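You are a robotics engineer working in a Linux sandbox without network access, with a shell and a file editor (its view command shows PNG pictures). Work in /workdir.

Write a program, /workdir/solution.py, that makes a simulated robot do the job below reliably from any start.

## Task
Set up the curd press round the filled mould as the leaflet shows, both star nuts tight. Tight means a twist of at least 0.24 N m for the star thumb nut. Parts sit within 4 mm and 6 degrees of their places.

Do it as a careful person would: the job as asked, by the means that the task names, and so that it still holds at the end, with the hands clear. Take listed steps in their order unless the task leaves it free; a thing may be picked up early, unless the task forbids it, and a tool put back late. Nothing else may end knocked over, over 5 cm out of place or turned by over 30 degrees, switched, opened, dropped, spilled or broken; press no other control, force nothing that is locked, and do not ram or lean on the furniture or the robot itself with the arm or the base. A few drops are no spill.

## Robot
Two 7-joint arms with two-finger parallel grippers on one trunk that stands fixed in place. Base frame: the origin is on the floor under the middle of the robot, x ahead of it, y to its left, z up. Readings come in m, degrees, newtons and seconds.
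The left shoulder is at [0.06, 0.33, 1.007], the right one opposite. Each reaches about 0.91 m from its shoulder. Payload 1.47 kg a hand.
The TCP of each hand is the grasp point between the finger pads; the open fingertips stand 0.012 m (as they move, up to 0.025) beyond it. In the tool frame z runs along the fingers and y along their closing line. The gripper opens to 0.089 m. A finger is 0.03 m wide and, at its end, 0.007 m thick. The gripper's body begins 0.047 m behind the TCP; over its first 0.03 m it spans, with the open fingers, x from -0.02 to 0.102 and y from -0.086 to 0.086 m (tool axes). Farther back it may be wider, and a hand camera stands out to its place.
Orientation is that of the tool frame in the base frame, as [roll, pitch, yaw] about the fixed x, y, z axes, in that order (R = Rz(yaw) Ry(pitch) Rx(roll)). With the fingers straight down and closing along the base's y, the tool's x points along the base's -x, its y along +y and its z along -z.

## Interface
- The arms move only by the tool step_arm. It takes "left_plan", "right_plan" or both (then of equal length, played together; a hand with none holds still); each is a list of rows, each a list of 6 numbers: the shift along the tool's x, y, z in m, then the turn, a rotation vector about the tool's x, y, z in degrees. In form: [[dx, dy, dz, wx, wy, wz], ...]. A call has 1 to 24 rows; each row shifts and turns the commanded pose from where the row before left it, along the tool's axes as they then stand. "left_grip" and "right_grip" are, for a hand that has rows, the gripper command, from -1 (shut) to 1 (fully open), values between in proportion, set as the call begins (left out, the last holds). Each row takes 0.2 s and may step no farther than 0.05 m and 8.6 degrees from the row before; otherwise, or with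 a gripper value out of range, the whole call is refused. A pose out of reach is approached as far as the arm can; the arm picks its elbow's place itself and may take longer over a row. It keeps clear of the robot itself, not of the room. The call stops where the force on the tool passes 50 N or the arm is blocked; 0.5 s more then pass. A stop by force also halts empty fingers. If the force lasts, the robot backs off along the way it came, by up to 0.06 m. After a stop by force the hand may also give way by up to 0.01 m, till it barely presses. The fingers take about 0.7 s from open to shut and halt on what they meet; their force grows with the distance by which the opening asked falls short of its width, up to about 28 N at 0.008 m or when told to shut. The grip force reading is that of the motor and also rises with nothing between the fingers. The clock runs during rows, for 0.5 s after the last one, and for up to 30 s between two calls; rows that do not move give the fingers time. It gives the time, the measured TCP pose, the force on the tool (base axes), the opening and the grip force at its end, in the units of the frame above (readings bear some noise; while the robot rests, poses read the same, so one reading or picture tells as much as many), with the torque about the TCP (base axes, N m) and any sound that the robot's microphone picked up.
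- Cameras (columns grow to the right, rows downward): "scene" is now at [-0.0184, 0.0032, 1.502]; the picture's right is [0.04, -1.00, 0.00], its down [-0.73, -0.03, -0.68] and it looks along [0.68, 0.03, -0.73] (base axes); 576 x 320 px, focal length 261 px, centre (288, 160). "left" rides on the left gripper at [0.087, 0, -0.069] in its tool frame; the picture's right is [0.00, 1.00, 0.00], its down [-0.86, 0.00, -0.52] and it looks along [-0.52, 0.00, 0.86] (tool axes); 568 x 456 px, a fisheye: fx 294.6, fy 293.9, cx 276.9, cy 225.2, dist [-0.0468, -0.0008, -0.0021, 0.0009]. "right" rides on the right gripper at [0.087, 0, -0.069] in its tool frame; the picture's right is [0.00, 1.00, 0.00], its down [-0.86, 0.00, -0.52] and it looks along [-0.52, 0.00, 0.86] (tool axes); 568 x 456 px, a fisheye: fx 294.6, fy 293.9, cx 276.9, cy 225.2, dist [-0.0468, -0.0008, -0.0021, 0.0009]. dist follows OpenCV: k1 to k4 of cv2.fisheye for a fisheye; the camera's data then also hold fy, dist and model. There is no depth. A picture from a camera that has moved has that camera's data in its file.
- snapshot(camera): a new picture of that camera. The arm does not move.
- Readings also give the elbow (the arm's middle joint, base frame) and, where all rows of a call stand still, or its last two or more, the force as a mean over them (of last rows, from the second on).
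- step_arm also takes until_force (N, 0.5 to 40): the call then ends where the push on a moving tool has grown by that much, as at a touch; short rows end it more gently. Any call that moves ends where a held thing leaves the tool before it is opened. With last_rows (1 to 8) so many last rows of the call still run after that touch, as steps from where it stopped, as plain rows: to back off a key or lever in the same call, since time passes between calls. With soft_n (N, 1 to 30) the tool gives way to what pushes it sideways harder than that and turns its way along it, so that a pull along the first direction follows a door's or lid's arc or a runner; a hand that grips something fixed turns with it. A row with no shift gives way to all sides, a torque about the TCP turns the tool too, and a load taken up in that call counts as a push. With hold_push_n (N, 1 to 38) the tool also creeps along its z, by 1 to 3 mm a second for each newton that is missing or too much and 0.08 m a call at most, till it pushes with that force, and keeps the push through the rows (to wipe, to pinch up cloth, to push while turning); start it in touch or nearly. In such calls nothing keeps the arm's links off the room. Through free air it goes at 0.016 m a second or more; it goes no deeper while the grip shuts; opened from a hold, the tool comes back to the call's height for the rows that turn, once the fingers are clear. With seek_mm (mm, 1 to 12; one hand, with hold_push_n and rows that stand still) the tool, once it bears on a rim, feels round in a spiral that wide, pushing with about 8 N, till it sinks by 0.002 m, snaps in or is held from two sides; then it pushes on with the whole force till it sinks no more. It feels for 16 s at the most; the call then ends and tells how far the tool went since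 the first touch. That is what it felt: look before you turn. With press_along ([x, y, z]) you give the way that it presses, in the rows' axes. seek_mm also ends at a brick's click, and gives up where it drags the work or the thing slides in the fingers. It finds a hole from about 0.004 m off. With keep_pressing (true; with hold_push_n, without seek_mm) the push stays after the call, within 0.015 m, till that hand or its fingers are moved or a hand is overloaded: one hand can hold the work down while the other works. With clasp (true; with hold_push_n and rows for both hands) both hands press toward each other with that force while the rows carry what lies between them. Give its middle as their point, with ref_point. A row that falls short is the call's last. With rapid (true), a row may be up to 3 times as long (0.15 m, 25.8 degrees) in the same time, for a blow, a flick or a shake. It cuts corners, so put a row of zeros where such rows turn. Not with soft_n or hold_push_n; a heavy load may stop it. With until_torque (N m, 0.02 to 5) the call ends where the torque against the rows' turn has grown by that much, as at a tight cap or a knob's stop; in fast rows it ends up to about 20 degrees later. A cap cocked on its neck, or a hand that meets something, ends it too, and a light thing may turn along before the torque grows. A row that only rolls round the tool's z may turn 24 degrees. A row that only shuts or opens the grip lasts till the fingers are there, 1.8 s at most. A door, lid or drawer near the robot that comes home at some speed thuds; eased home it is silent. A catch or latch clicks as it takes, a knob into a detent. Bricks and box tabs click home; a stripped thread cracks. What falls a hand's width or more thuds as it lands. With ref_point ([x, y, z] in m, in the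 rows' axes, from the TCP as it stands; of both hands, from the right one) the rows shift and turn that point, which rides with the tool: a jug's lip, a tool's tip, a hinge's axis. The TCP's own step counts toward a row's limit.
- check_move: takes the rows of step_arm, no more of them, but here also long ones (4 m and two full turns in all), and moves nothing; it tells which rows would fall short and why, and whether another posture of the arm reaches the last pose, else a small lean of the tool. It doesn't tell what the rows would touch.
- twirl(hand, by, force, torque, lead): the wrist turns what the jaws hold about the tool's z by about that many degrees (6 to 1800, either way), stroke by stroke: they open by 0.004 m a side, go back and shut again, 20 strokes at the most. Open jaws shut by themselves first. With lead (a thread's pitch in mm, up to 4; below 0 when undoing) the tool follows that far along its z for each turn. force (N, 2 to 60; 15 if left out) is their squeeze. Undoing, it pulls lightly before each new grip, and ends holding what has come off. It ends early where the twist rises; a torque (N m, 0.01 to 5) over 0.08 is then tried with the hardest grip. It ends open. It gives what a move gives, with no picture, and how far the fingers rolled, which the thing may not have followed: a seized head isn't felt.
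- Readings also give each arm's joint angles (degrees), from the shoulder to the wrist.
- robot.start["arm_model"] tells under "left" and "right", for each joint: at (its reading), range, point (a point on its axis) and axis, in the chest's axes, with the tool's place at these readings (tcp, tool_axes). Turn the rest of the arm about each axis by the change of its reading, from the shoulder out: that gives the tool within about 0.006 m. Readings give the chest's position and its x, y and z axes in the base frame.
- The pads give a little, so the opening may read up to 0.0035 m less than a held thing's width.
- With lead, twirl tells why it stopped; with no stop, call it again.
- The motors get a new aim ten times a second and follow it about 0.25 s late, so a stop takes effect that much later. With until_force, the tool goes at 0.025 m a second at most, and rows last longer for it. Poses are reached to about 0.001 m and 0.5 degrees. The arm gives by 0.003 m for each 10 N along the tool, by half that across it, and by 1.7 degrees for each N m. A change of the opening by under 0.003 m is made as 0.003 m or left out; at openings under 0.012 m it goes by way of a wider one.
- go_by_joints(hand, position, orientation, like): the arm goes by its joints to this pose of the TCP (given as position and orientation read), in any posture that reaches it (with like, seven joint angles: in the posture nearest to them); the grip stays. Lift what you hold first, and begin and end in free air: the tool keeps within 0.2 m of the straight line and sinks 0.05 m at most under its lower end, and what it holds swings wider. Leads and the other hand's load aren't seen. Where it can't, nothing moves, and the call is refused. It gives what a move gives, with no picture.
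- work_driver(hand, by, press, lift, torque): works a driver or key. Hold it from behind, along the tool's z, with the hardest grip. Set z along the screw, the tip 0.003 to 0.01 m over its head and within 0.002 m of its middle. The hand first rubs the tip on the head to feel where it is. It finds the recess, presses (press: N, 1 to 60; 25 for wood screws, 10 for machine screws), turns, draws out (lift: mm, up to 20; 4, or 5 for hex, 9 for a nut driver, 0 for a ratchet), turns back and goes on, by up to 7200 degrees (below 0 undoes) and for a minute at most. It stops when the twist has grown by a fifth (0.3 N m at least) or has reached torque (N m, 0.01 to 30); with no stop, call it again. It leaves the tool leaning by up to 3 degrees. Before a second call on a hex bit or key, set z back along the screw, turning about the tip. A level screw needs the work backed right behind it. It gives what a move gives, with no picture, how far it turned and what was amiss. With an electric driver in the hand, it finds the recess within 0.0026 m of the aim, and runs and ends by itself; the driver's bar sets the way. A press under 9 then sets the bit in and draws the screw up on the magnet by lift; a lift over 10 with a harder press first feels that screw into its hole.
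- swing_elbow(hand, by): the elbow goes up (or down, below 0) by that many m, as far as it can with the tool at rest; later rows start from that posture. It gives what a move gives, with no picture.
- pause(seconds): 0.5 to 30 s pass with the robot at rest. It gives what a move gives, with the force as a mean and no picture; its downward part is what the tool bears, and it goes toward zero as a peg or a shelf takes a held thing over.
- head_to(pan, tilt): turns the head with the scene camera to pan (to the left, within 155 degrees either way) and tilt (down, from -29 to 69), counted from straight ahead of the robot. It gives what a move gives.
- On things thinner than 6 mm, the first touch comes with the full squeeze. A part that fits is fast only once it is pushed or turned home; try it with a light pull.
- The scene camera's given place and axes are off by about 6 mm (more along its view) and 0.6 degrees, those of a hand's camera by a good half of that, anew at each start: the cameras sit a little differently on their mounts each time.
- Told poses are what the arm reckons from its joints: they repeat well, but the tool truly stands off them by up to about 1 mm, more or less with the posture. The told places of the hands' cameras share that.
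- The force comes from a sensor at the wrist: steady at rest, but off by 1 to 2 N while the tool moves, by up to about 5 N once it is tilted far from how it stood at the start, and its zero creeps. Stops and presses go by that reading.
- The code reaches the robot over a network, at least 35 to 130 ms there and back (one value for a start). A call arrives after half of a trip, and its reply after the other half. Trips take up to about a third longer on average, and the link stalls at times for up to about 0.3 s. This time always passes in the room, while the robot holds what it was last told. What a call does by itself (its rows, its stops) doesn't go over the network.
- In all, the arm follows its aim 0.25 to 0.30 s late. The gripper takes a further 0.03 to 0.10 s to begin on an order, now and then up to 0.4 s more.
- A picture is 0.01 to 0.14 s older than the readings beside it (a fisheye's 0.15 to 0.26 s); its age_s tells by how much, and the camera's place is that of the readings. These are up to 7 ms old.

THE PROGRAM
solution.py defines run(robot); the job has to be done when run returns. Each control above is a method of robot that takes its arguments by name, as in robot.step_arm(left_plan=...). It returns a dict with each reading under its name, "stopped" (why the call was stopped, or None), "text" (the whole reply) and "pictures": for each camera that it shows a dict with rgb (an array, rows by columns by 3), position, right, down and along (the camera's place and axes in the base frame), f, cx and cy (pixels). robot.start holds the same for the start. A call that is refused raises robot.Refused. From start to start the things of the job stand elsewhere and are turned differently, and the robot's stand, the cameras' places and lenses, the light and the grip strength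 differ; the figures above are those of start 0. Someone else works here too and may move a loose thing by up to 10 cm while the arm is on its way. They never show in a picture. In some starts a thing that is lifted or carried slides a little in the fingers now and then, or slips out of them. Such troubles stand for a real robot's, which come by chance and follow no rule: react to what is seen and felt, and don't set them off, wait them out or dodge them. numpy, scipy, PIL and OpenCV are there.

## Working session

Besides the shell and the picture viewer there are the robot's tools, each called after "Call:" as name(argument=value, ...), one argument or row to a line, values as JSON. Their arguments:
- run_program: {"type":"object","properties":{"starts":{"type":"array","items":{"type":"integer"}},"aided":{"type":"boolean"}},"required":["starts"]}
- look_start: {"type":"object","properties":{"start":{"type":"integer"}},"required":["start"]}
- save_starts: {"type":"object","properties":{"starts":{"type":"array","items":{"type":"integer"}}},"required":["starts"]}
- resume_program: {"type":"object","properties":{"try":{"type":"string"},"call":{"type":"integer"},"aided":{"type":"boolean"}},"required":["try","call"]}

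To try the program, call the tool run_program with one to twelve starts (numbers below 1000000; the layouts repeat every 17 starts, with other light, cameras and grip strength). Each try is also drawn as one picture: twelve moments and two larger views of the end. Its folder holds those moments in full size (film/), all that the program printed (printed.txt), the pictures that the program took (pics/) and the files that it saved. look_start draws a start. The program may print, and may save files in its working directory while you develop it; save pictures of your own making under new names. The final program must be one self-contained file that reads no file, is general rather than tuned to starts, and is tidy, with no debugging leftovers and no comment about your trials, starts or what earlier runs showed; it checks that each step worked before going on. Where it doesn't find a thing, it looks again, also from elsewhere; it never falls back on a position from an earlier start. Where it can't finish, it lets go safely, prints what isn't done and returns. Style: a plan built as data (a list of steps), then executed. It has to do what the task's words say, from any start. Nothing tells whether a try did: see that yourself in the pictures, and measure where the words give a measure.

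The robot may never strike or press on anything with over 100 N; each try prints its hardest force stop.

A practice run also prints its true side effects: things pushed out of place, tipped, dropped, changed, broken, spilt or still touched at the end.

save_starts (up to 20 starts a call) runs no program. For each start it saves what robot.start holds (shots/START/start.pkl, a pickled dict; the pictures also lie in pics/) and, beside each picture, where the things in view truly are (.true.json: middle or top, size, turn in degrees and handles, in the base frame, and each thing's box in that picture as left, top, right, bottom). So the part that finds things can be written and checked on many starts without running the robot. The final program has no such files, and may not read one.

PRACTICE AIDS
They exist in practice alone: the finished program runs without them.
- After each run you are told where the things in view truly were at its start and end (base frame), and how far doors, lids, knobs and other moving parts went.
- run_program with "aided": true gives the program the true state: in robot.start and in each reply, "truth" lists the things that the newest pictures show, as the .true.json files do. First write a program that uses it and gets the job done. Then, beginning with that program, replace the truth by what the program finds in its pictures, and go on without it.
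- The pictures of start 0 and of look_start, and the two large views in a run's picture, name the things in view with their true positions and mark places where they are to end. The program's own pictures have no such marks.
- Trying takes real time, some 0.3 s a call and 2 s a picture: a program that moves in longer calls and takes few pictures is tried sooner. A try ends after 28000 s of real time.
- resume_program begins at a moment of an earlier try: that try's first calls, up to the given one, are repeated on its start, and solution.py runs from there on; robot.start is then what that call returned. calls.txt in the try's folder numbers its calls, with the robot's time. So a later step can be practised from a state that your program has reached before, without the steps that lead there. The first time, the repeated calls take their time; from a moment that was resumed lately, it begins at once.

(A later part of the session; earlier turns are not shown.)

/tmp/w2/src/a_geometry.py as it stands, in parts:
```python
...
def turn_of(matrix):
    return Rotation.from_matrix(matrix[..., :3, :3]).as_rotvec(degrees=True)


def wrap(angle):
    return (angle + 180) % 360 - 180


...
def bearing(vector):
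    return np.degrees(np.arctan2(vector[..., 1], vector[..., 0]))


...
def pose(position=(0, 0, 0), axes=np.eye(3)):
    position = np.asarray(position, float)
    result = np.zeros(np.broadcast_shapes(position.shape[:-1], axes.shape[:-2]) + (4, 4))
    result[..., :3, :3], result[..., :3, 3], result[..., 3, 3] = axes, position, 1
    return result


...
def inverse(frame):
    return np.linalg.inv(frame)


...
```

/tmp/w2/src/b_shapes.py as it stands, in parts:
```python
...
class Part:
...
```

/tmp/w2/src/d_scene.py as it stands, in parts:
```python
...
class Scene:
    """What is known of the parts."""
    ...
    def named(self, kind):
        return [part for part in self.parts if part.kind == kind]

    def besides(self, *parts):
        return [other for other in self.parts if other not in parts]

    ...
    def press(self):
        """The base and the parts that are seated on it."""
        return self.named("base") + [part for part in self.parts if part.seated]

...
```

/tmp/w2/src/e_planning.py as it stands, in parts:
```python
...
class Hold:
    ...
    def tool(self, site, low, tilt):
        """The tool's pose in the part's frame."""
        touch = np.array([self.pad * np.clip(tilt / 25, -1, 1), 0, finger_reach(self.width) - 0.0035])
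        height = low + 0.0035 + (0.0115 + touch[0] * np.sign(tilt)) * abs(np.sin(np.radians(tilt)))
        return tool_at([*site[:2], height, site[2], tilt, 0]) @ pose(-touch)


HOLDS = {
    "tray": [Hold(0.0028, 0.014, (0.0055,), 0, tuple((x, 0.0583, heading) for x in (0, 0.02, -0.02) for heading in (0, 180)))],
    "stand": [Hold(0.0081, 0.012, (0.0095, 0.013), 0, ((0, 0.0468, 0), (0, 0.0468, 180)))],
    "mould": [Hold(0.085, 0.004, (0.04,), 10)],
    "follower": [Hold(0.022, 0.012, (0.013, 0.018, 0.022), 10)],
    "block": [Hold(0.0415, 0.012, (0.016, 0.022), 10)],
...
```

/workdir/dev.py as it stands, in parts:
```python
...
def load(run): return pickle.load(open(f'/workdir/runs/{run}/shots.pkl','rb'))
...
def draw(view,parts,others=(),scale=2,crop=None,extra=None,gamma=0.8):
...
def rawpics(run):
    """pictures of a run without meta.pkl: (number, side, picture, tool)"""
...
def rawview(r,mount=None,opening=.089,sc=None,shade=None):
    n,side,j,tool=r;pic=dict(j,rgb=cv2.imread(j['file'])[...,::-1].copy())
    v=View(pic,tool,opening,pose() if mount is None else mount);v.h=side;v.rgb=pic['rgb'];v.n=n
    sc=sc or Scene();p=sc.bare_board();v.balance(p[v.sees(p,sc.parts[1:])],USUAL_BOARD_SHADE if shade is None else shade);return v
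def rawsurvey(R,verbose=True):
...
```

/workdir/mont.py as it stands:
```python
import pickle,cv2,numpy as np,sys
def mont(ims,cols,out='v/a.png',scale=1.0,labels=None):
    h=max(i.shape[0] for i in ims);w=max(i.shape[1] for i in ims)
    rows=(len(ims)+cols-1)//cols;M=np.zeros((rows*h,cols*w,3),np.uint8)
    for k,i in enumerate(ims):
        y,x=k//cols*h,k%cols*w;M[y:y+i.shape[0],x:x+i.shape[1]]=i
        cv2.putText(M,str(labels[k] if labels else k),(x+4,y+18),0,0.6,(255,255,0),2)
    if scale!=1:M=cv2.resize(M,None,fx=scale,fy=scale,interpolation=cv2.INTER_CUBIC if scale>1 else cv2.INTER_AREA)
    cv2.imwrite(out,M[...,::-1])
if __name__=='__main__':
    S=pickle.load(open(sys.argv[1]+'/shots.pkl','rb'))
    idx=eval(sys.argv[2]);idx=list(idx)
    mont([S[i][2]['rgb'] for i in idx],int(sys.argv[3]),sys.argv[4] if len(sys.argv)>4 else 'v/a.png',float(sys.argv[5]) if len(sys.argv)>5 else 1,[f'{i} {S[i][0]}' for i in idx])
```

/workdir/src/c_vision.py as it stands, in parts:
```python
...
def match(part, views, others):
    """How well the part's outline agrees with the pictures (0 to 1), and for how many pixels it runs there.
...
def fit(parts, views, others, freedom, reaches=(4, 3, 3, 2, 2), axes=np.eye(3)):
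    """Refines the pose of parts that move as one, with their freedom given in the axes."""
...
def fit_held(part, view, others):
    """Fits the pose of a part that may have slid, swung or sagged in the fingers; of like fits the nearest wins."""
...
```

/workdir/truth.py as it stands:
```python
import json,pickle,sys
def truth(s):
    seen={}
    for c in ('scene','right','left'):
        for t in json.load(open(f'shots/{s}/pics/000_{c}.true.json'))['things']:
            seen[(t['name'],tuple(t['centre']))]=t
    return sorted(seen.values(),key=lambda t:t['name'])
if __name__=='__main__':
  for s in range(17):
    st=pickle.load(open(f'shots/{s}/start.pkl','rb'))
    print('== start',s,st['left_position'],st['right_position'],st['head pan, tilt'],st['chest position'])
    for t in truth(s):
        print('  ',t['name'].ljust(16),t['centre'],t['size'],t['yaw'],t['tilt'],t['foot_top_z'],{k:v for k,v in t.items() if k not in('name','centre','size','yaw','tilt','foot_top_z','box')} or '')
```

```bash
cd /workdir && cat > r8.py <<'E'
from dev import *
R=rawpics('034_start412');byn={r[0]:r for r in R}
if os.path.exists('r8.pkl'): parts,M=pickle.load(open('r8.pkl','rb'));sc=Scene();sc.parts=[Part(*p) for p in parts]
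else:
    sc,V,M=rawsurvey(R[:8]);pickle.dump(([(p.kind,p.pose) for p in sc.parts],M),open('r8.pkl','wb'))
print({h:(m[:3,3]*1e3,turn_of(m)) for h,m in M.items()})
base=sc.press[0];bar=sc.named('bar')[0]
for k,z in(('tray',.028),('stand',.032),('mould',.0395),('follower',.083),('block',.093)):
    p=sc.named(k)[0];p.pose=base.pose@pose((0,0,z));p.seated=True
ims=[]
for grp,x0 in (((346,354,362),.014),((440,446,450,456,461,466,469,473,479,485,491,496,501,507,511,517),0),((587,593,600,606,612,616,621,625,630,636,640,645,654,660),.014)):
  g=None
  for n in grp:
    v=rawview(byn[n],M['right'],.032,sc)
    if g is None:
        g=inverse(HOLDS['bar'][0].tool((0 if n==440 else -0.012,0,0),.0025,15))
        bar.pose=v.tool@g
    bar.pose=v.tool@g;fit_held(bar,v,sc.besides(bar));g=inverse(v.tool)@bar.pose
    fit([base],[v],sc.parts,(0.004, 0.004, 0.0005, 0, 0, 2),(6,4,3,2,2))
    rel=inverse(base.pose)@bar.pose
    print(n,'base',base.pose[:3,3],round(bearing(base.pose[:3,0]),2),'bar in base',(rel[:3,3]*1e3).round(1),round(wrap(2*bearing(rel[:3,0]))/2,2),'tilt',round(bar.tilt,1),round(match(bar,[v],sc.parts)[0],2),round(match(base,[v],sc.parts)[0],2))
    if n in(446,660): ims.append(draw(v,[bar,base],sc.parts,3,((280,170),170)))
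mont(ims,2,'v/a.png',0.8)
E
OMP_NUM_THREADS=1 python r8.py
```

```text
board [ 0.6982 -0.0215  0.7615] 0 -0.1 0.5 1279
base [0.6872 0.0528 0.854 ] 0 -1.7 0.62 1410
bar [ 0.6646 -0.2277  0.782 ] 0 -0.2 0.84 1398
mould [0.7491 0.1972 0.7935] 0 0.0 0.75 1080
tray [0.5829 0.2361 0.7686] 0 82.1 0.7 1175
follower [ 0.719  -0.3043  0.778 ] 0 0.0 0.82 554
stand [0.7353 0.3191 0.772 ] 0 -0.0 0.89 2265
block [ 0.7373 -0.3818  0.782 ] 0 0.0 0.74 327
nut [ 0.6561 -0.4046  0.77  ] 0 -0.8 0.71 205
nut [ 0.5953 -0.4005  0.77  ] 0 36.2 0.7 201
collar [ 0.5899 -0.1658  0.768 ] 0 0.3 0.66 136
collar [ 0.5455 -0.1709  0.768 ] 0 -0.1 0.64 126
{'left': (array([-0.0927,  0.7738,  4.5631]), array([0.2543, 0.0905, 0.1447])), 'right': (array([-2.9002,  4.2819,  1.9654]), array([ 0.4766, -0.0401, -0.2555]))}
346 base [0.689  0.0538 0.7601] -1.33 bar in base [ -1.    0.3 196. ] 0.28 tilt 0.7 0.87 0.76
354 base [0.6894 0.0538 0.7595] -1.38 bar in base [  0.1  -0.2 198.3] 0.17 tilt 0.2 0.88 0.74
362 base [0.6892 0.0542 0.7591] -1.35 bar in base [ -1.3   0.7 196. ] 0.68 tilt 0.5 0.79 0.79
440 base [0.6897 0.0541 0.7589] -1.46 bar in base [-10.8  -2.3 198.6] -0.43 tilt 0.2 0.83 0.76
446 base [0.6895 0.0541 0.7589] -1.42 bar in base [-11.4  -0.3 198.2] 0.01 tilt 0.2 0.84 0.77
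450 base [0.6895 0.0541 0.7588] -1.42 bar in base [-10.1  -0.4 199. ] -0.05 tilt 0.4 0.81 0.8
456 base [0.6895 0.0542 0.7587] -1.44 bar in base [-11.    0.6 199.1] 0.31 tilt 0.5 0.76 0.76
461 base [0.6893 0.0541 0.7588] -1.43 bar in base [-10.   -1.3 198.9] -0.23 tilt 0.4 0.81 0.78
466 base [0.6893 0.0541 0.7587] -1.44 bar in base [-10.   -1.3 198.9] -0.23 tilt 0.3 0.83 0.79
469 base [0.6896 0.0541 0.7588] -1.45 bar in base [ -9.3   1.5 199.5] -0.21 tilt 0.3 0.79 0.75
473 base [0.6898 0.0541 0.7587] -1.42 bar in base [ -9.1   1.4 198.7] -0.21 tilt 0.3 0.81 0.77
479 base [0.6894 0.0542 0.7588] -1.43 bar in base [-12.6  -0.2 199.1] 0.28 tilt 0.2 0.81 0.77
485 base [0.6895 0.0544 0.7587] -1.44 bar in base [-12.9  -0.4 199.7] 0.31 tilt 0.7 0.81 0.75
491 base [0.6896 0.0541 0.7588] -1.39 bar in base [ -8.9  -1.5 198.8] -0.22 tilt 0.4 0.79 0.78
496 base [0.6893 0.0539 0.7588] -1.38 bar in base [ -8.3  -1.3 199.1] -0.21 tilt 0.6 0.84 0.76
501 base [0.6899 0.0541 0.7588] -1.41 bar in base [-11.    3.2 199.7] -0.19 tilt 0.8 0.77 0.75
507 base [0.6893 0.0542 0.7588] -1.43 bar in base [-10.3   2.9 199.2] -0.19 tilt 0.6 0.78 0.75
511 base [0.6892 0.0542 0.7588] -1.4 bar in base [-11.5  -2.6 200.1] 0.28 tilt 0.7 0.85 0.78
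517 base [0.6894 0.0542 0.7589] -1.39 bar in base [-12.2  -2.3 203.5] 0.26 tilt 0.3 0.8 0.79
587 base [0.6896 0.0543 0.7587] -1.41 bar in base [ -3.3  -3.8 204.5] -0.16 tilt 0.7 0.73 0.78
593 base [0.6894 0.0539 0.7587] -1.44 bar in base [ -0.1  -0.5 199.2] 0.27 tilt 0.4 0.83 0.8
600 base [0.6892 0.0542 0.7586] -1.46 bar in base [  0.3  -0.1 199.5] -0.2 tilt 0.2 0.84 0.76
606 base [0.6894 0.0543 0.7587] -1.42 bar in base [ -0.9   0.3 199.2] 0.54 tilt 0.2 0.86 0.77
612 base [0.6894 0.0542 0.7587] -1.38 bar in base [  0.6  -1.8 195.6] -0.35 tilt 1.7 0.83 0.74
616 base [0.6896 0.0541 0.7586] -1.44 bar in base [  1.4   1.1 196.5] 0.4 tilt 2.1 0.81 0.76
621 base [0.6896 0.0539 0.7586] -1.46 bar in base [  1.1   1.  195.7] 0.44 tilt 2.5 0.82 0.75
625 base [0.6894 0.0541 0.7586] -1.39 bar in base [ -2.9  -0.5 196.1] 0.84 tilt 2.9 0.74 0.77
630 base [0.6896 0.0541 0.7588] -1.34 bar in base [ -1.4  -1.2 196.5] 0.72 tilt 2.3 0.82 0.78
636 base [0.6894 0.054  0.7588] -1.39 bar in base [  1.7  -1.5 196.5] -0.25 tilt 1.9 0.87 0.78
640 base [0.6897 0.0542 0.7587] -1.41 bar in base [  2.   -2.  196.9] -0.23 tilt 1.6 0.86 0.76
645 base [0.6895 0.0542 0.7586] -1.44 bar in base [ -0.7   1.8 197.1] 0.14 tilt 1.7 0.86 0.77
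654 base [0.6896 0.0542 0.7587] -1.39 bar in base [ -1.2   2.3 197.3] -0.29 tilt 1.2 0.86 0.78
660 base [0.6894 0.0541 0.7587] -1.43 bar in base [ -1.6  -2.  197.8] 0.6 tilt 1.0 0.84 0.79
```

View /workdir/v/a.png

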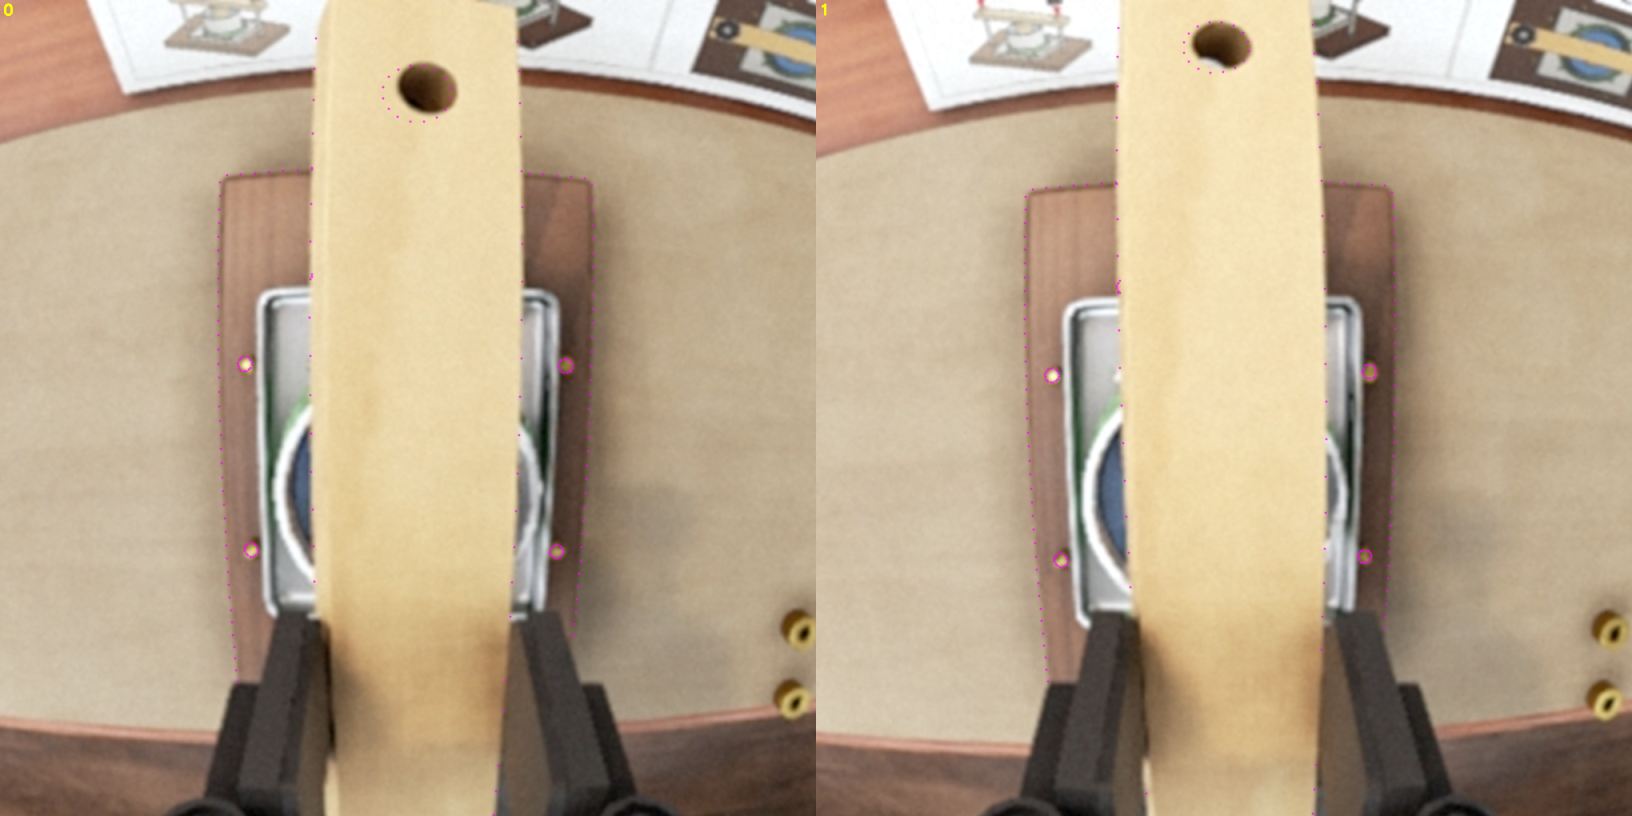

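```bash
cd /workdir && cmp solution.py bak/solution_034.py && echo same && cat src/*.py | cmp - solution.py && echo "same as src" && wc -l solution.py && grep -nE "open\(|pickle|np\.load|imread|imwrite|truth|\.save\(|start [0-9]|trial|debug|TODO" solution.py; python3 -m pyflakes solution.py 2>&1 | head; ls
```

```text
same
same as src
1791 solution.py
535:        trial = Part(part.kind, turned(part.pose, vector, part.middle))
538:            points, tangents = view.outline(trial, [other for other in others if other is not part])
544:            best = total.max() / length, shifted(trial.pose, shifts[total.argmax()])
576:        trial = Part(part.kind, shifted(turned(part.pose, swing * closing + sags * sag, pads), -UP * drop))
577:        start, turns = trial.middle, spins(trial) if part.kind == "nut" else [0 * UP]
578:        sweep(trial, [view], others, reach, turns, axes.T[:2] * [[1], [0.4]], stride=1)
579:        fit([trial], [view], others, IN_HAND, axes=axes)
580:        change = (norm(trial.middle - start) + drop / 3) / 0.0005 + 1.2 * angle_between(trial.pose[:3, 2], part.pose[:3, 2])
581:        fits.append((match(trial, [view], others)[0] - min(0.012 * change, 0.2), trial.pose))
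778:        trials = []
781:                trial = Part(guess.kind, turned(guess.pose, tilt * toward(way), guess.middle))
782:                trial.pose = shifted(trial.pose, -UP * self.hovering(trial))
783:                trials.append((sweep(trial, views, others, 0.005 + guess.shape.bound / 3, spins(trial)[::2], stride=2), trial))
784:        return [trial for _, trial in sorted(trials, key=lambda find: -find[0])[:12]]
786:    def refine(self, trial, views, others, reach):
788:        sweep(trial, views, others, reach, spins(trial))
789:        fit([trial], views, others, FREE if len(views) > 1 and trial.kind not in FLOORS else LEVEL)
790:        ends = trial.pose, trial.pose @ trial.shape.flip
791:        if trial.shape.reversible:
792:            trial.pose = max(ends, key=lambda end: end[2, 2])
793:        elif trial.kind == "block":
794:            trial.pose = max(ends, key=lambda end: mouth_evidence(end, views, [other for other in others if other is not trial]))
795:        standing = Part(trial.kind, upright(trial.middle - UP * trial.shape.height / 2, bearing(trial.pose[:3, 0])))
796:        lean = np.abs(carry(standing.pose, trial.shape.points) - carry(trial.pose, trial.shape.points))[:, 2].max()
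798:        if lean < 0.002 + trial.shape.radius / 30 and abs(gap) < 0.004:
799:            trial.pose = shifted(standing.pose, -UP * gap)
800:            fit([trial], views, others, LEVEL, (3, 2, 2))
802:    def weigh(self, trial, views, others):
804:        like, evidence = likeness(trial, views, others)
805:        evidence *= max(0.7, 1 - (self.hovering(trial) / 0.008) ** 2)
806:        evidence *= np.interp(trial.tilt, (0, 5, 110, 140), (1.05, 1, 1, 0.85))
807:        return Find(trial.pose, like, evidence)
814:            trial = Part(part.kind, start)
815:            shown = facing(trial, views)
816:            if shown and not trial.collides(others):
817:                colour = colour_shares(trial, shown, others).sum() / len(shown)
818:                self.refine(trial, shown, others, 0.008 + part.shape.height / 10)
819:                spots.append((colour, start, shown, [self.weigh(trial, shown, others)]))
826:                    for trial in self.attitudes(guess, shown, others):
827:                        self.refine(trial, shown, others, 0.004)
828:                        finds.append(self.weigh(trial, shown, others))
860:            trial, shown = Part(base.kind, base.pose), facing(base, views)
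863:                    sweep(trial, shown, self.press[1:], reach, np.outer(np.linspace(-widest, widest, 17), UP))
864:                    self.move_press(trial.pose)
1644:        trials = [Part(part.kind, shifted(part.pose, UP * rise)) for rise in rises]
1645:        for trial in trials:
1646:            sweep(trial, views, others, 0.005, spins(part))
1647:            fit([trial], views, others, FREE)
1648:        part.pose = max(trials, key=lambda trial: likeness(trial, views, others)[0]).pose
python3.13: No module named pyflakes
bak
build.sh
cal
cam0.py
col.pkl
dbg.py
dev.py
e1.py
ed.py
h.py
ho.py
kin.py
lg
lib0.py
lib1.py
mont.py
o1.txt
o2.txt
pics
plot.py
q.py
q2.py
q3.py
r1.pkl
r1.py
r2.py
r3.py
r4.py
r5.py
r6.py
r7.py
r8.pkl
r8.py
runs
short.py
shots
solution.py
src
start0
sv.py
t.py
t2.py
truth.py
v
x.py
```

```bash
cd /workdir && cat src/g_job.py
```

```text
# ---------------------------------------------------------------- the job

LANDMARKS = ("board", "base", "bar", "mould", "tray", "follower")
SMALL_PARTS = ("stand", "block", "nut", "nut", "collar", "collar")
SURVEY_STATIONS = ((0.58, 0.46, 1.05, 20), (0.6, 0.29, 1.03, 20), (0.58, 0.12, 1.06, 20), (0.66, 0.13, 1.02, 15))
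ATTEMPTS = 9
PITCH, FREE_TURNS, TIGHT, CLAMPED_HEIGHT = 0.00125, 5.5, 0.35, 0.167
FIRST_DEPTH = 0.005
YIELD = 0.0001
STROKE_ROW, ROWS_PER_LOBE = 360 / 42, 6
TURNING = Hold(0.036, 0.011, (-0.003,), 0, tilts=range(0, 51, 10))


@dataclass(frozen=True)
class Seat:
    """A part's place: how far along the rods' line and how high over the base's underside, how deep the
    part enters it, and by how much its height may be off when it is home.

    The way in is sought first by light probes, each at another spot, and then by seeks, which feel round under pressure.
    """
    kind: str
    offset: float
    height: float
    entry: float
    slack: float = 0.004
    probes: int = 0
    seeks: int = 3

    @property
    def hover(self):
        return max(self.entry + 0.012, 0.03)


class Job:
    def __init__(self, robot):
        self.scene = Scene()
        self.hands = [Hand(robot, side, self.scene) for side in ("left", "right")]
        self.hand = self.hands[0]
        self.errors = Trouble, robot.Refused, ValueError
        self.surveys, self.turns, self.in_doubt = 0, collections.Counter(), False

    def use(self, hand):
        """Makes a hand the working one, with the other out of its way."""
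        if hand is not self.hand:
            self.hand.park()
        self.hand = hand
        return hand

    def recover(self):
        """Leaves the working hand empty and at rest."""
        hand = self.hand
        if hand.grasp:
            with contextlib.suppress(*self.errors):
                self.put_aside()
        if hand.grasp:
            hand.sink(hand.aim[2, 3] - TABLE_TOP, 3)
            self.release(LIFT)
        if hand.squeezing:
            hand.set_fingers(hand.opening + 0.011)
        if hand.clearance(hand.aim[None], hand_balls(hand.opening), self.scene.parts)[0] < 0.008:
            hand.rise(0.03, until_force=6)
        hand.retire()

    def persist(self, action, *arguments):
        """Repeats an action, starting afresh after each trouble, till it tells that its aim is met."""
        reason = "it never came right"
        for _ in range(ATTEMPTS):
            try:
                if self.hand.awry and self.scene.parts:
                    self.hand.retire()
                if self.in_doubt and action is not Job.survey:
                    self.resurvey()
                if action(self, *arguments):
                    return
            except self.errors as trouble:
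                reason, self.in_doubt = str(trouble), bool(self.scene.parts)
                print(f"Trying again: {reason}.")
                with contextlib.suppress(*self.errors):
                    self.recover()
        raise Trouble(reason)

    # ---- looking

    def overview(self):
        """Pictures of the whole board from above by each hand, from other places each time."""
        swerve, views = (0, 25, -25)[self.surveys % 3], {}
        self.surveys += 1
        for hand in sorted(self.hands, key=lambda hand: hand is not self.hand):
            self.use(hand).set_fingers(FULL_OPENING)
            views[hand] = []
            for x, y, z, tilt in SURVEY_STATIONS:
                hand.travel(tool_at([x + abs(swerve) / 2000, y * hand.outward - 0.03, z, swerve, tilt, 0]))
                views[hand].append(hand.look())
        return views

    def discover(self, kinds, views):
        for kind in kinds:
            part = Part(kind, None)
            finds = self.scene.find(part, views)
            if not finds:
                raise Trouble(f"the {kind} was not found")
            part.pose = finds[0].pose
            self.scene.parts.append(part)

    def get_ready(self):
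        for hand in self.hands:
            hand.unfold()
        return True

    def survey(self):
        """Calibrates the hands' cameras and finds all parts."""
        views = self.overview()
        self.scene.parts.clear()
        fingers = {hand: spot_fingers(views[hand]) for hand in self.hands}
        for kinds in (LANDMARKS, SMALL_PARTS):
            for hand in self.hands:
                hand.mount = calibrate(fingers[hand], views[hand], self.scene.parts)
            self.discover(kinds, sum(views.values(), []))
        self.in_doubt = False
        return True

    def resurvey(self):
        """Finds the press and the loose parts again after something has moved."""
        scene, views = self.scene, sum(self.overview().values(), [])
        if not scene.find_press(views):
            raise Trouble("the press was not found again")
        for part in sorted(scene.loose, key=lambda part: not scene.absent(part, views)):
            finds = scene.find(part, views)
            if finds and (norm(finds[0].pose[:3, 3] - part.pose[:3, 3]) > 0.012 or scene.absent(part, views)):
                part.pose = finds[0].pose
        self.in_doubt = False

    def close_views(self, part):
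        """Yields ever more close pictures of a part, all those taken so far each time."""
        views = []
        for hand in sorted(self.hands, key=lambda hand: norm(hand.shoulder - part.middle) - 0.12 * (hand is self.hand)):
            for tool in hand.viewpoints(part):
                self.use(hand)
                if hand.route(hand.aim, tool, hand.obstacles):
                    cramped = hand.clearance(hand.aim[None], hand_balls(FULL_OPENING), hand.obstacles)[0] < 0.005
                    if cramped and hand.opening < FULL_OPENING - 0.003:
                        hand.travel(tool)
                    hand.set_fingers(FULL_OPENING)
                    hand.travel(tool)
                    views.append(hand.look())
                    yield views
        if len(views) < 2:
            raise Trouble(f"the {part.kind} can't be seen closely")
        yield views

    def examine(self, part):
        """Finds out exactly how a part and its neighbours lie."""
        scene = self.scene
        for _ in range(4):
            expected = part.middle
            for views in itertools.islice(self.close_views(part), 2, 5):
                finds = scene.find(part, views, thorough=True)
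                rivals = [find for find in finds if angle_between(find.pose[:3, 2], finds[0].pose[:3, 2]) > 25]
                if not rivals or part.shape.reversible or rivals[0].evidence < 0.9 * finds[0].evidence:
                    break
            if finds:
                part.pose = finds[0].pose
            near = [other for other in scene.loose if other is not part and norm(other.middle - expected) < 0.2]
            if not finds or any(scene.absent(other, views) for other in near):
                self.resurvey()
            elif norm(part.middle - expected) < 0.03:
                for other in near:
                    if norm(other.middle - part.middle) < other.shape.bound + part.shape.bound + 0.04:
                        scene.refine(other, views, scene.parts, 0.003)
                return views
        raise Trouble(f"the {part.kind} was not found again")

    def sight(self, part):
        """Takes a last look from above at a part that the hand is about to take."""
        views, others = [self.hand.look()], self.scene.besides(part)
        sweep(part, views, others, min(0.003, part.shape.sure_reach))
        fit([part], views, others, (0.002, 0.002, 0, 0, 0, 0))
        if likeness(part, views, others)[0] < LEAST_LIKENESS:
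            raise Trouble(f"the {part.kind} is no longer where it was")

    def follow_held(self, view):
        """Fits the held part's pose in the fingers to a picture."""
        grasp = self.hand.grasp
        fit_held(grasp.part, view, self.hand.obstacles)
        grasp.tool = inverse(grasp.part.pose) @ view.tool

    # ---- taking and putting

    def take(self, transfer):
        hand, grasp, part = self.use(transfer.arm), transfer.grasp, transfer.grasp.part
        hand.set_fingers(grasp.opening)
        hand.travel(shifted(transfer.take, UP * LIFT))
        self.sight(part)
        hand.settle(shifted(part.pose @ grasp.tool, UP * LIFT))
        hand.sink(LIFT, 4)
        if hand.tool[2, 3] - transfer.take[2, 3] > 0.003:
            raise Trouble(f"the fingers met something on their way to the {part.kind}")
        hand.set_fingers(0)
        if abs(hand.opening - grasp.width) > min(0.005, 0.6 * grasp.width):
            hand.set_fingers(grasp.opening)
            raise Trouble(f"the fingers did not get a good hold of the {part.kind}")
        hand.grasp = grasp
        self.withdraw(LIFT)
        self.follow_held(hand.look())

    def withdraw(self, height):
        """Lifts the held part; if it is caught, it is left where it is."""
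        hand, kind, low = self.hand, self.hand.grasp.part.kind, self.hand.aim[2, 3]
        if all(hand.rise(low + height - hand.aim[2, 3], until_force=4) for _ in range(2)):
            hand.sink(hand.aim[2, 3] - low, 3)
            self.release(LIFT)
            raise Trouble(f"the {kind} is caught")

    def approach(self, goal, hover, like):
        """The tool's pose over a goal for the held part, turned as near to a given pose as can be."""
        hand, grasp = self.hand, self.hand.grasp
        leaves = shifted(equivalents(grasp.part.shape, goal) @ grasp.tool, UP * grasp.fall)
        costs = hand.descent_costs(shifted(leaves, UP * 0.003), hover - grasp.fall - 0.003, grasp, hand.obstacles, -MARGIN)
        costs += norm(turn_of(leaves @ inverse(like)), axis=1) / 10
        if np.isinf(costs.min()):
            raise Trouble(f"the {grasp.part.kind} can't be put in its place as it is held")
        return shifted(leaves[costs.argmin()], UP * (hover - grasp.fall))

    def release(self, height):
        hand, grasp = self.hand, self.hand.grasp
        hand.grasp = None
        grasp.part.pose = shifted(grasp.part.pose, -UP * grasp.fall)
        hand.set_fingers(grasp.opening)
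        hand.rise(height - grasp.fall)

    def place_of(self, seat):
        """The pose of a part in its seat: on the middle of what carries it, leaning to the press's own middle."""
        place, carrier = self.scene.press[0].pose @ pose((seat.offset, 0, seat.height)), self.scene.press[-1]
        if seat.kind not in ROCKING:
            astray = (carrier.pose - place)[:3, 3] * [1, 1, 0]
            place = shifted(place, astray * max(0, 1 - 0.0007 / (norm(astray) + 1e-9)))
        return place

    def line_up(self, seat, probe):
        """Holds the part over its seat, going by pictures that show both; later probes lie on a spiral round it."""
        hand = self.hand
        aside = upright(0.0011 * spiral(probe), 0.4 * np.sin(2 * probe))
        for _ in range(3):
            view = hand.look()
            self.follow_held(view)
            if self.scene.track_press([view], (0.004, 0.004, 0.0005, 0, 0, 2)) < LEAST_LIKENESS:
                raise Trouble("the press is no longer where it was")
            place = self.place_of(seat) @ aside
            miss = norm((hand.grasp.part.middle - place[:3, 3])[:2])
            hand.settle(self.approach(place, seat.hover, hand.tool))
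            if miss < 0.002:
                break

    def centre(self):
        """Slides the held part, with what it sits in, to the middle of the press."""
        hand = self.hand
        shift = (self.scene.press[0].middle - hand.grasp.part.middle) * [1, 1, 0]
        hand.slide(hand.station(shifted(hand.aim, shift)), FEELING_PACE / 4, until_force=4)

    def insert(self, seat, like):
        hand, grasp = self.hand, self.hand.grasp
        hand.travel(self.approach(self.place_of(seat), seat.hover, like))

        def excess():
            return grasp.part.middle[2] - grasp.part.shape.height / 2 - grasp.fall - self.place_of(seat)[2, 3]

        def enters():
            free = hand.torque
            return not hand.sink(excess() + grasp.fall - seat.entry + FIRST_DEPTH, 3) and norm(hand.torque - free) < 0.12

        for attempt in range(seat.probes + seat.seeks):
            probing = attempt < seat.probes
            self.line_up(seat, attempt * probing)
            if not probing or enters():
                for least in (0, seat.slack):
                    if excess() > least:
                        hand.sink(excess() + 0.003 * (not grasp.fall), 3)
                if excess() > seat.slack and (not probing or excess() < seat.entry - 2 * FIRST_DEPTH):
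                    hand.seek()
            if excess() < seat.slack:
                if probing and seat.kind not in ROCKING:
                    self.centre()
                return self.release(seat.hover)
            self.withdraw(seat.hover - grasp.fall - excess())
        raise Trouble(f"the {seat.kind} would not go home")

    def free_spots(self, part):
        """Poses on the board with room around them, the handiest first: upright, or lying for an overturned part."""
        board, shape = self.scene.parts[0], part.shape
        places = carry(board.pose, lattice(np.arange(-0.14, 0.141, 0.02), np.arange(-0.36, 0.361, 0.03), 0.011).reshape(-1, 3))
        attitude = pose((-shape.height / 2, 0, shape.radius), turn([0, 90, 0])) if part.overturned else pose()
        yaws = np.arange(0, 360 if part.overturned else 180 if shape.period == 180 else 1, 45)
        places, yaws = np.repeat(places, len(yaws), 0), np.tile(yaws, len(places))
        spots = upright(places, yaws) @ attitude
        points = carry(spots, shape.rims[::4])
        room = np.min([other.distance(points).min(1) for other in self.scene.besides(part, board)], 0)
        if self.in_doubt:
            room = np.minimum(room, self.scene.press[0].distance(points).min(1) / 3)
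        flat = (np.abs(self.scene.level(points) - BOARD_TOP) < 0.003).all(1)
        worth = np.minimum(room, 0.05) - 0.1 * norm(places - part.middle, axis=1) - 0.1 * np.abs(places[:, 0] - 0.62)
        worth[~flat | (room < 0.008)] = -np.inf
        while np.isfinite(worth.max()):
            yield spots[worth.argmax()]
            worth[(norm(places - places[worth.argmax()], axis=1) < 0.07) & (yaws == yaws[worth.argmax()])] = -np.inf

    def set_down(self, spot, like):
        hand = self.hand
        hand.travel(self.approach(spot, LIFT, like))
        hand.sink(LIFT - hand.grasp.fall + 0.003, 3)
        self.release(LIFT)

    def put_aside(self):
        hand, grasp, base = self.hand, self.hand.grasp, self.scene.press[0]
        rims = carry(grasp.part.pose, grasp.part.shape.rims)
        if base.distance(rims).min() < 0.008:
            self.withdraw(base.pose[2, 3] + ROD_TOP + 0.012 - rims[:, 2].min())
        for spot in self.free_spots(grasp.part):
            leaves = shifted(equivalents(grasp.part.shape, spot) @ grasp.tool, UP * grasp.fall)
            if np.isfinite(hand.descent_costs(leaves, LIFT - grasp.fall, grasp, hand.obstacles)).any():
                return self.set_down(spot, hand.tool)
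        raise Trouble(f"there is no room to put the {grasp.part.kind} down")

    def make_way(self, part, seat, margin):
        """Moves the part, or a neighbour that bars the fingers, to a spot from where the job can go on; tells if it did."""
        scene, place = self.scene, self.place_of(seat)
        neighbours = sorted(scene.loose, key=lambda other: norm(other.middle - part.middle))[1:3]
        blockers = [other for other in neighbours
                    if plan_transfer(self.hands, part, place, seat.hover, scene.besides(part, other))]
        for mover in [part, *blockers]:
            for spot in itertools.islice(self.free_spots(mover), 20):
                moved = Part(mover.kind, spot)
                then = [moved, *scene.besides(mover)]
                taken = moved if mover is part else part
                if plan_transfer(self.hands, taken, place, seat.hover, [other for other in then if other is not taken]):
                    if mover is not part:
                        self.examine(mover)
                    transfer = plan_transfer(self.hands, mover, spot, LIFT, scene.besides(mover), margin)
                    if transfer:
                        self.take(transfer)
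                        self.set_down(spot, transfer.leave)
                        return True
        return False

    def review(self, part):
        """Looks at a part on the press from two sides, and brings it and the press up to date."""
        scene = self.scene
        views = next(itertools.islice(self.close_views(part), 1, None))
        if scene.track_press(views) < LEAST_LIKENESS:
            raise Trouble("the press is no longer where it was")
        others = [other for other in scene.besides(part) if other.kind not in ROCKING]
        rises = (0, -0.006, 0.006) if part.kind in ROCKING else (0,)
        trials = [Part(part.kind, shifted(part.pose, UP * rise)) for rise in rises]
        for trial in trials:
            sweep(trial, views, others, 0.005, spins(part))
            fit([trial], views, others, FREE)
        part.pose = max(trials, key=lambda trial: likeness(trial, views, others)[0]).pose
        if likeness(part, views, others)[0] < LEAST_LIKENESS:
            raise Trouble(f"the {part.kind} is not where it was put")
        return views

    def confirm(self, part, seat):
        """Tells whether the part is seen to be home in its seat; if so, it counts as a piece of the press."""
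        scene, views = self.scene, self.review(part)
        places = equivalents(part.shape, scene.press[0].pose @ pose((seat.offset, 0, seat.height)))
        place = places[norm(turn_of(places @ inverse(part.pose)), axis=1).argmin()]
        misses = carry(part.pose, part.shape.rims) - carry(place, part.shape.rims)
        askew = part.shape.period == 180 and norm(turn_of(place @ inverse(part.pose))) > 5.5
        heights = misses[:, 2].mean() if seat.kind in ROCKING else misses[:, 2]
        if askew or norm(misses.mean(0)[:2]) > 0.0036 or np.abs(heights).max() > seat.slack + 0.001:
            return False
        part.pose = upright([*part.middle[:2], place[2, 3]], bearing(part.pose[:3, 0]))
        part.seated = True
        scene.parts.append(scene.parts.pop(scene.parts.index(part)))
        if seat.kind not in ROCKING:
            for piece in scene.press[1:][-2:]:
                fit([piece], views, scene.parts, LEVEL, (3, 2, 2))
        return True

    def mount(self, seat):
        """Brings a part to its seat; tells whether it is seen to be home."""
        scene, place = self.scene, self.place_of(seat)
        part = min((part for part in scene.loose if part.kind == seat.kind),
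                   key=lambda part: (norm(part.middle - place[:3, 3]) > 0.05, part.tilt))
        self.examine(part)
        if norm(part.middle - place[:3, 3]) < 0.05 and self.confirm(part, seat):
            return True
        for margin in (MARGIN, -MARGIN / 2):
            transfer = plan_transfer(self.hands, part, self.place_of(seat), seat.hover, scene.besides(part), margin)
            if transfer:
                self.take(transfer)
                self.insert(seat, transfer.leave)
                return self.confirm(part, seat)
            if self.make_way(part, seat, margin):
                return False
        raise Trouble(f"the {part.kind} can't be taken as it lies")

    # ---- turning the nuts

    def plan_stroke(self, nut):
        """The hand and the tool poses, about the nut's middle, of the longest clockwise stroke that is clear."""
        options, others = [], self.scene.besides(nut)
        centre = upright(nut.middle - UP * nut.shape.height / 2)
        for hand, tilt in itertools.product(self.hands, TURNING.tilts):
            headings = bearing(nut.middle - hand.shoulder) - STROKE_ROW * np.arange(-16, 17)
            tools = centre @ upright((0, 0, 0), headings) @ TURNING.tool((0, 0, 0), TURNING.lows[0], tilt)
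            able = hand.reaches(tools, -0.003) & hand.reaches(shifted(tools, UP * 0.03), -0.001)
            able &= hand.clearance(shifted(tools, -UP * 0.006), hand_balls(TURNING.width + TURNING.play), others) > 0.001
            for lobes in range(1, 5):
                rows = lobes * ROWS_PER_LOBE
                for first in range(len(tools) - rows):
                    if able[first:first + rows + 1].all():
                        cost = 3 / lobes + (tilt / 45) ** 2 + abs(first + rows / 2 - 16) / 20 + 0.2 * (hand is not self.hand)
                        options.append((cost, hand, tools[first:first + rows + 1]))
        if not options:
            raise Trouble("a nut can't be reached to turn it")
        return min(options, key=lambda option: option[0])[1:]

    def wind(self, nut, goal):
        """Turns a nut down till its turns add up to the goal or it is tight; tells whether it is tight."""
        self.review(nut)
        hand, stroke = self.plan_stroke(nut)
        self.use(hand).set_fingers(TURNING.width + TURNING.play)
        hand.travel(shifted(stroke[0], UP * 0.03))
        before = nut.middle
        self.sight(nut)
        stroke = shifted(stroke, nut.middle - before)
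        hand.settle(shifted(stroke[0], UP * 0.03))
        hand.sink(0.03, 4)
        if hand.tool[2, 3] - stroke[0, 2, 3] > 0.003:
            raise Trouble("the fingers met something on their way to a nut")
        hand.play(stroke[:1])
        lead = np.outer(np.arange(len(stroke)), -UP * PITCH * STROKE_ROW / 360)
        while True:
            first_push = hand.set_fingers(0)
            if abs(hand.opening - TURNING.width) > 0.004:
                raise Trouble("the fingers did not get a good hold of a nut")
            stop = hand.play(shifted(stroke, lead)[1:], until_torque=TIGHT)
            last_push = -hand.set_fingers(TURNING.width + TURNING.play)
            rows = norm(turn_of(stroke @ inverse(hand.tool)), axis=1).argmin()
            self.turns[nut] += rows * STROKE_ROW
            nut.pose = shifted(nut.pose, lead[rows])
            if stop and "torque" not in stop:
                raise Trouble(f"turning a nut was stopped: {stop}")
            if stop or self.turns[nut] >= goal:
                hand.rise(0.03)
                return bool(stop)
            # The next stroke gives way to the nut's sideways push at both its ends, so that the press stays put.
            pushes = first_push + np.outer(np.linspace(0, 1, len(stroke)), last_push)
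            stroke = shifted(stroke, lead[-1] + np.clip(pushes * YIELD, -0.001, 0.001) * [1, 1, 0])
            hand.play(stroke[-2::-1])

    def tighten(self):
        """Turns the nuts in turn, so that the bar stays level; tells whether both stayed tight."""
        nuts, tight_in_a_row = self.scene.named("nut"), 0
        for nut in nuts * 6:
            before = self.turns[nut]
            tight = self.wind(nut, max(FREE_TURNS * 360, max(self.turns.values(), default=0) + 100))
            tight &= nut.pose[2, 3] - self.scene.press[0].pose[2, 3] < CLAMPED_HEIGHT + 0.003
            tight_in_a_row = (tight_in_a_row + 1 if self.turns[nut] - before < 45 else 1) * tight
            if tight_in_a_row == 2:
                return True
        return False

    def finish(self):
        for hand in self.hands:
            hand.park()
        return True


PLAN = [
    ("bring the arms into posture", Job.get_ready),
    ("find the parts", Job.survey),
    ("put the tray between the base's pins", Job.mount, Seat("tray", 0, 0.028, 0.008, probes=2, seeks=2)),
    ("put the draining stand in the tray", Job.mount, Seat("stand", 0, 0.032, 0.012, probes=2, seeks=2)),
    ("put the mould in the stand", Job.mount, Seat("mould", 0, 0.0395, 0.0145, probes=2, seeks=2)),
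    ("put the follower on the curd", Job.mount, Seat("follower", 0, 0.083, 0.0215)),
    ("put the block over the follower's knob", Job.mount, Seat("block", 0, 0.093, 0.024)),
    ("put the cross bar over the rods", Job.mount, Seat("bar", 0, 0.135, 0.051, 0.005, probes=11, seeks=0)),
    ("put a collar on the first rod", Job.mount, Seat("collar", ROD_OFFSET, 0.153, 0.033, 0.01)),
    ("put a collar on the second rod", Job.mount, Seat("collar", -ROD_OFFSET, 0.153, 0.033, 0.01)),
    ("put a star nut on the first rod", Job.mount, Seat("nut", ROD_OFFSET, 0.174, 0.0114, 0.005)),
    ("put a star nut on the second rod", Job.mount, Seat("nut", -ROD_OFFSET, 0.174, 0.0114, 0.005)),
    ("tighten both nuts", Job.tighten),
    ("take the hands clear", Job.finish),
]


def run(robot):
    job = Job(robot)
    for index, (_, *step) in enumerate(PLAN):
        try:
            job.persist(*step)
        except job.errors as trouble:
            print(f"Giving up: {trouble}. Not done: {'; '.join(name for name, *_ in PLAN[index:-1])}.")
            with contextlib.suppress(*job.errors):
                job.recover()
                job.finish()
            return
    print("The press is set up and both nuts are tight.")
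```

```bash
cd /workdir && ls runs | tail -15; for d in $(ls -d runs/034* 2>/dev/null); do if [ -f $d/printed.txt ]; then echo "--- $d"; cat $d/printed.txt; else for e in $d/*/; do echo "--- $e"; cat $e/printed.txt; done; fi; done 2>&1 | head -80
```

```text
033_start308
033_start312
033_start316
034_start408
034_start409
034_start410
034_start411
034_start412
034_start413
034_start414
034_start415
034_start416
034_start417
034_start418
034_start419
--- runs/034_start408
The press is set up and both nuts are tight.
--- runs/034_start409
The press is set up and both nuts are tight.
--- runs/034_start410
The press is set up and both nuts are tight.
--- runs/034_start411
The press is set up and both nuts are tight.
--- runs/034_start412
Trying again: the bar can't be put in its place as it is held.
Trying again: the bar can't be put in its place as it is held.
The press is set up and both nuts are tight.
--- runs/034_start413
The press is set up and both nuts are tight.
--- runs/034_start414
Trying again: the block slipped out of the fingers.
The press is set up and both nuts are tight.
--- runs/034_start415
Trying again: the right hand was stopped: the arm fell short.
The press is set up and both nuts are tight.
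--- runs/034_start416
The press is set up and both nuts are tight.
--- runs/034_start417
The press is set up and both nuts are tight.
--- runs/034_start418
The press is set up and both nuts are tight.
--- runs/034_start419
The press is set up and both nuts are tight.
```

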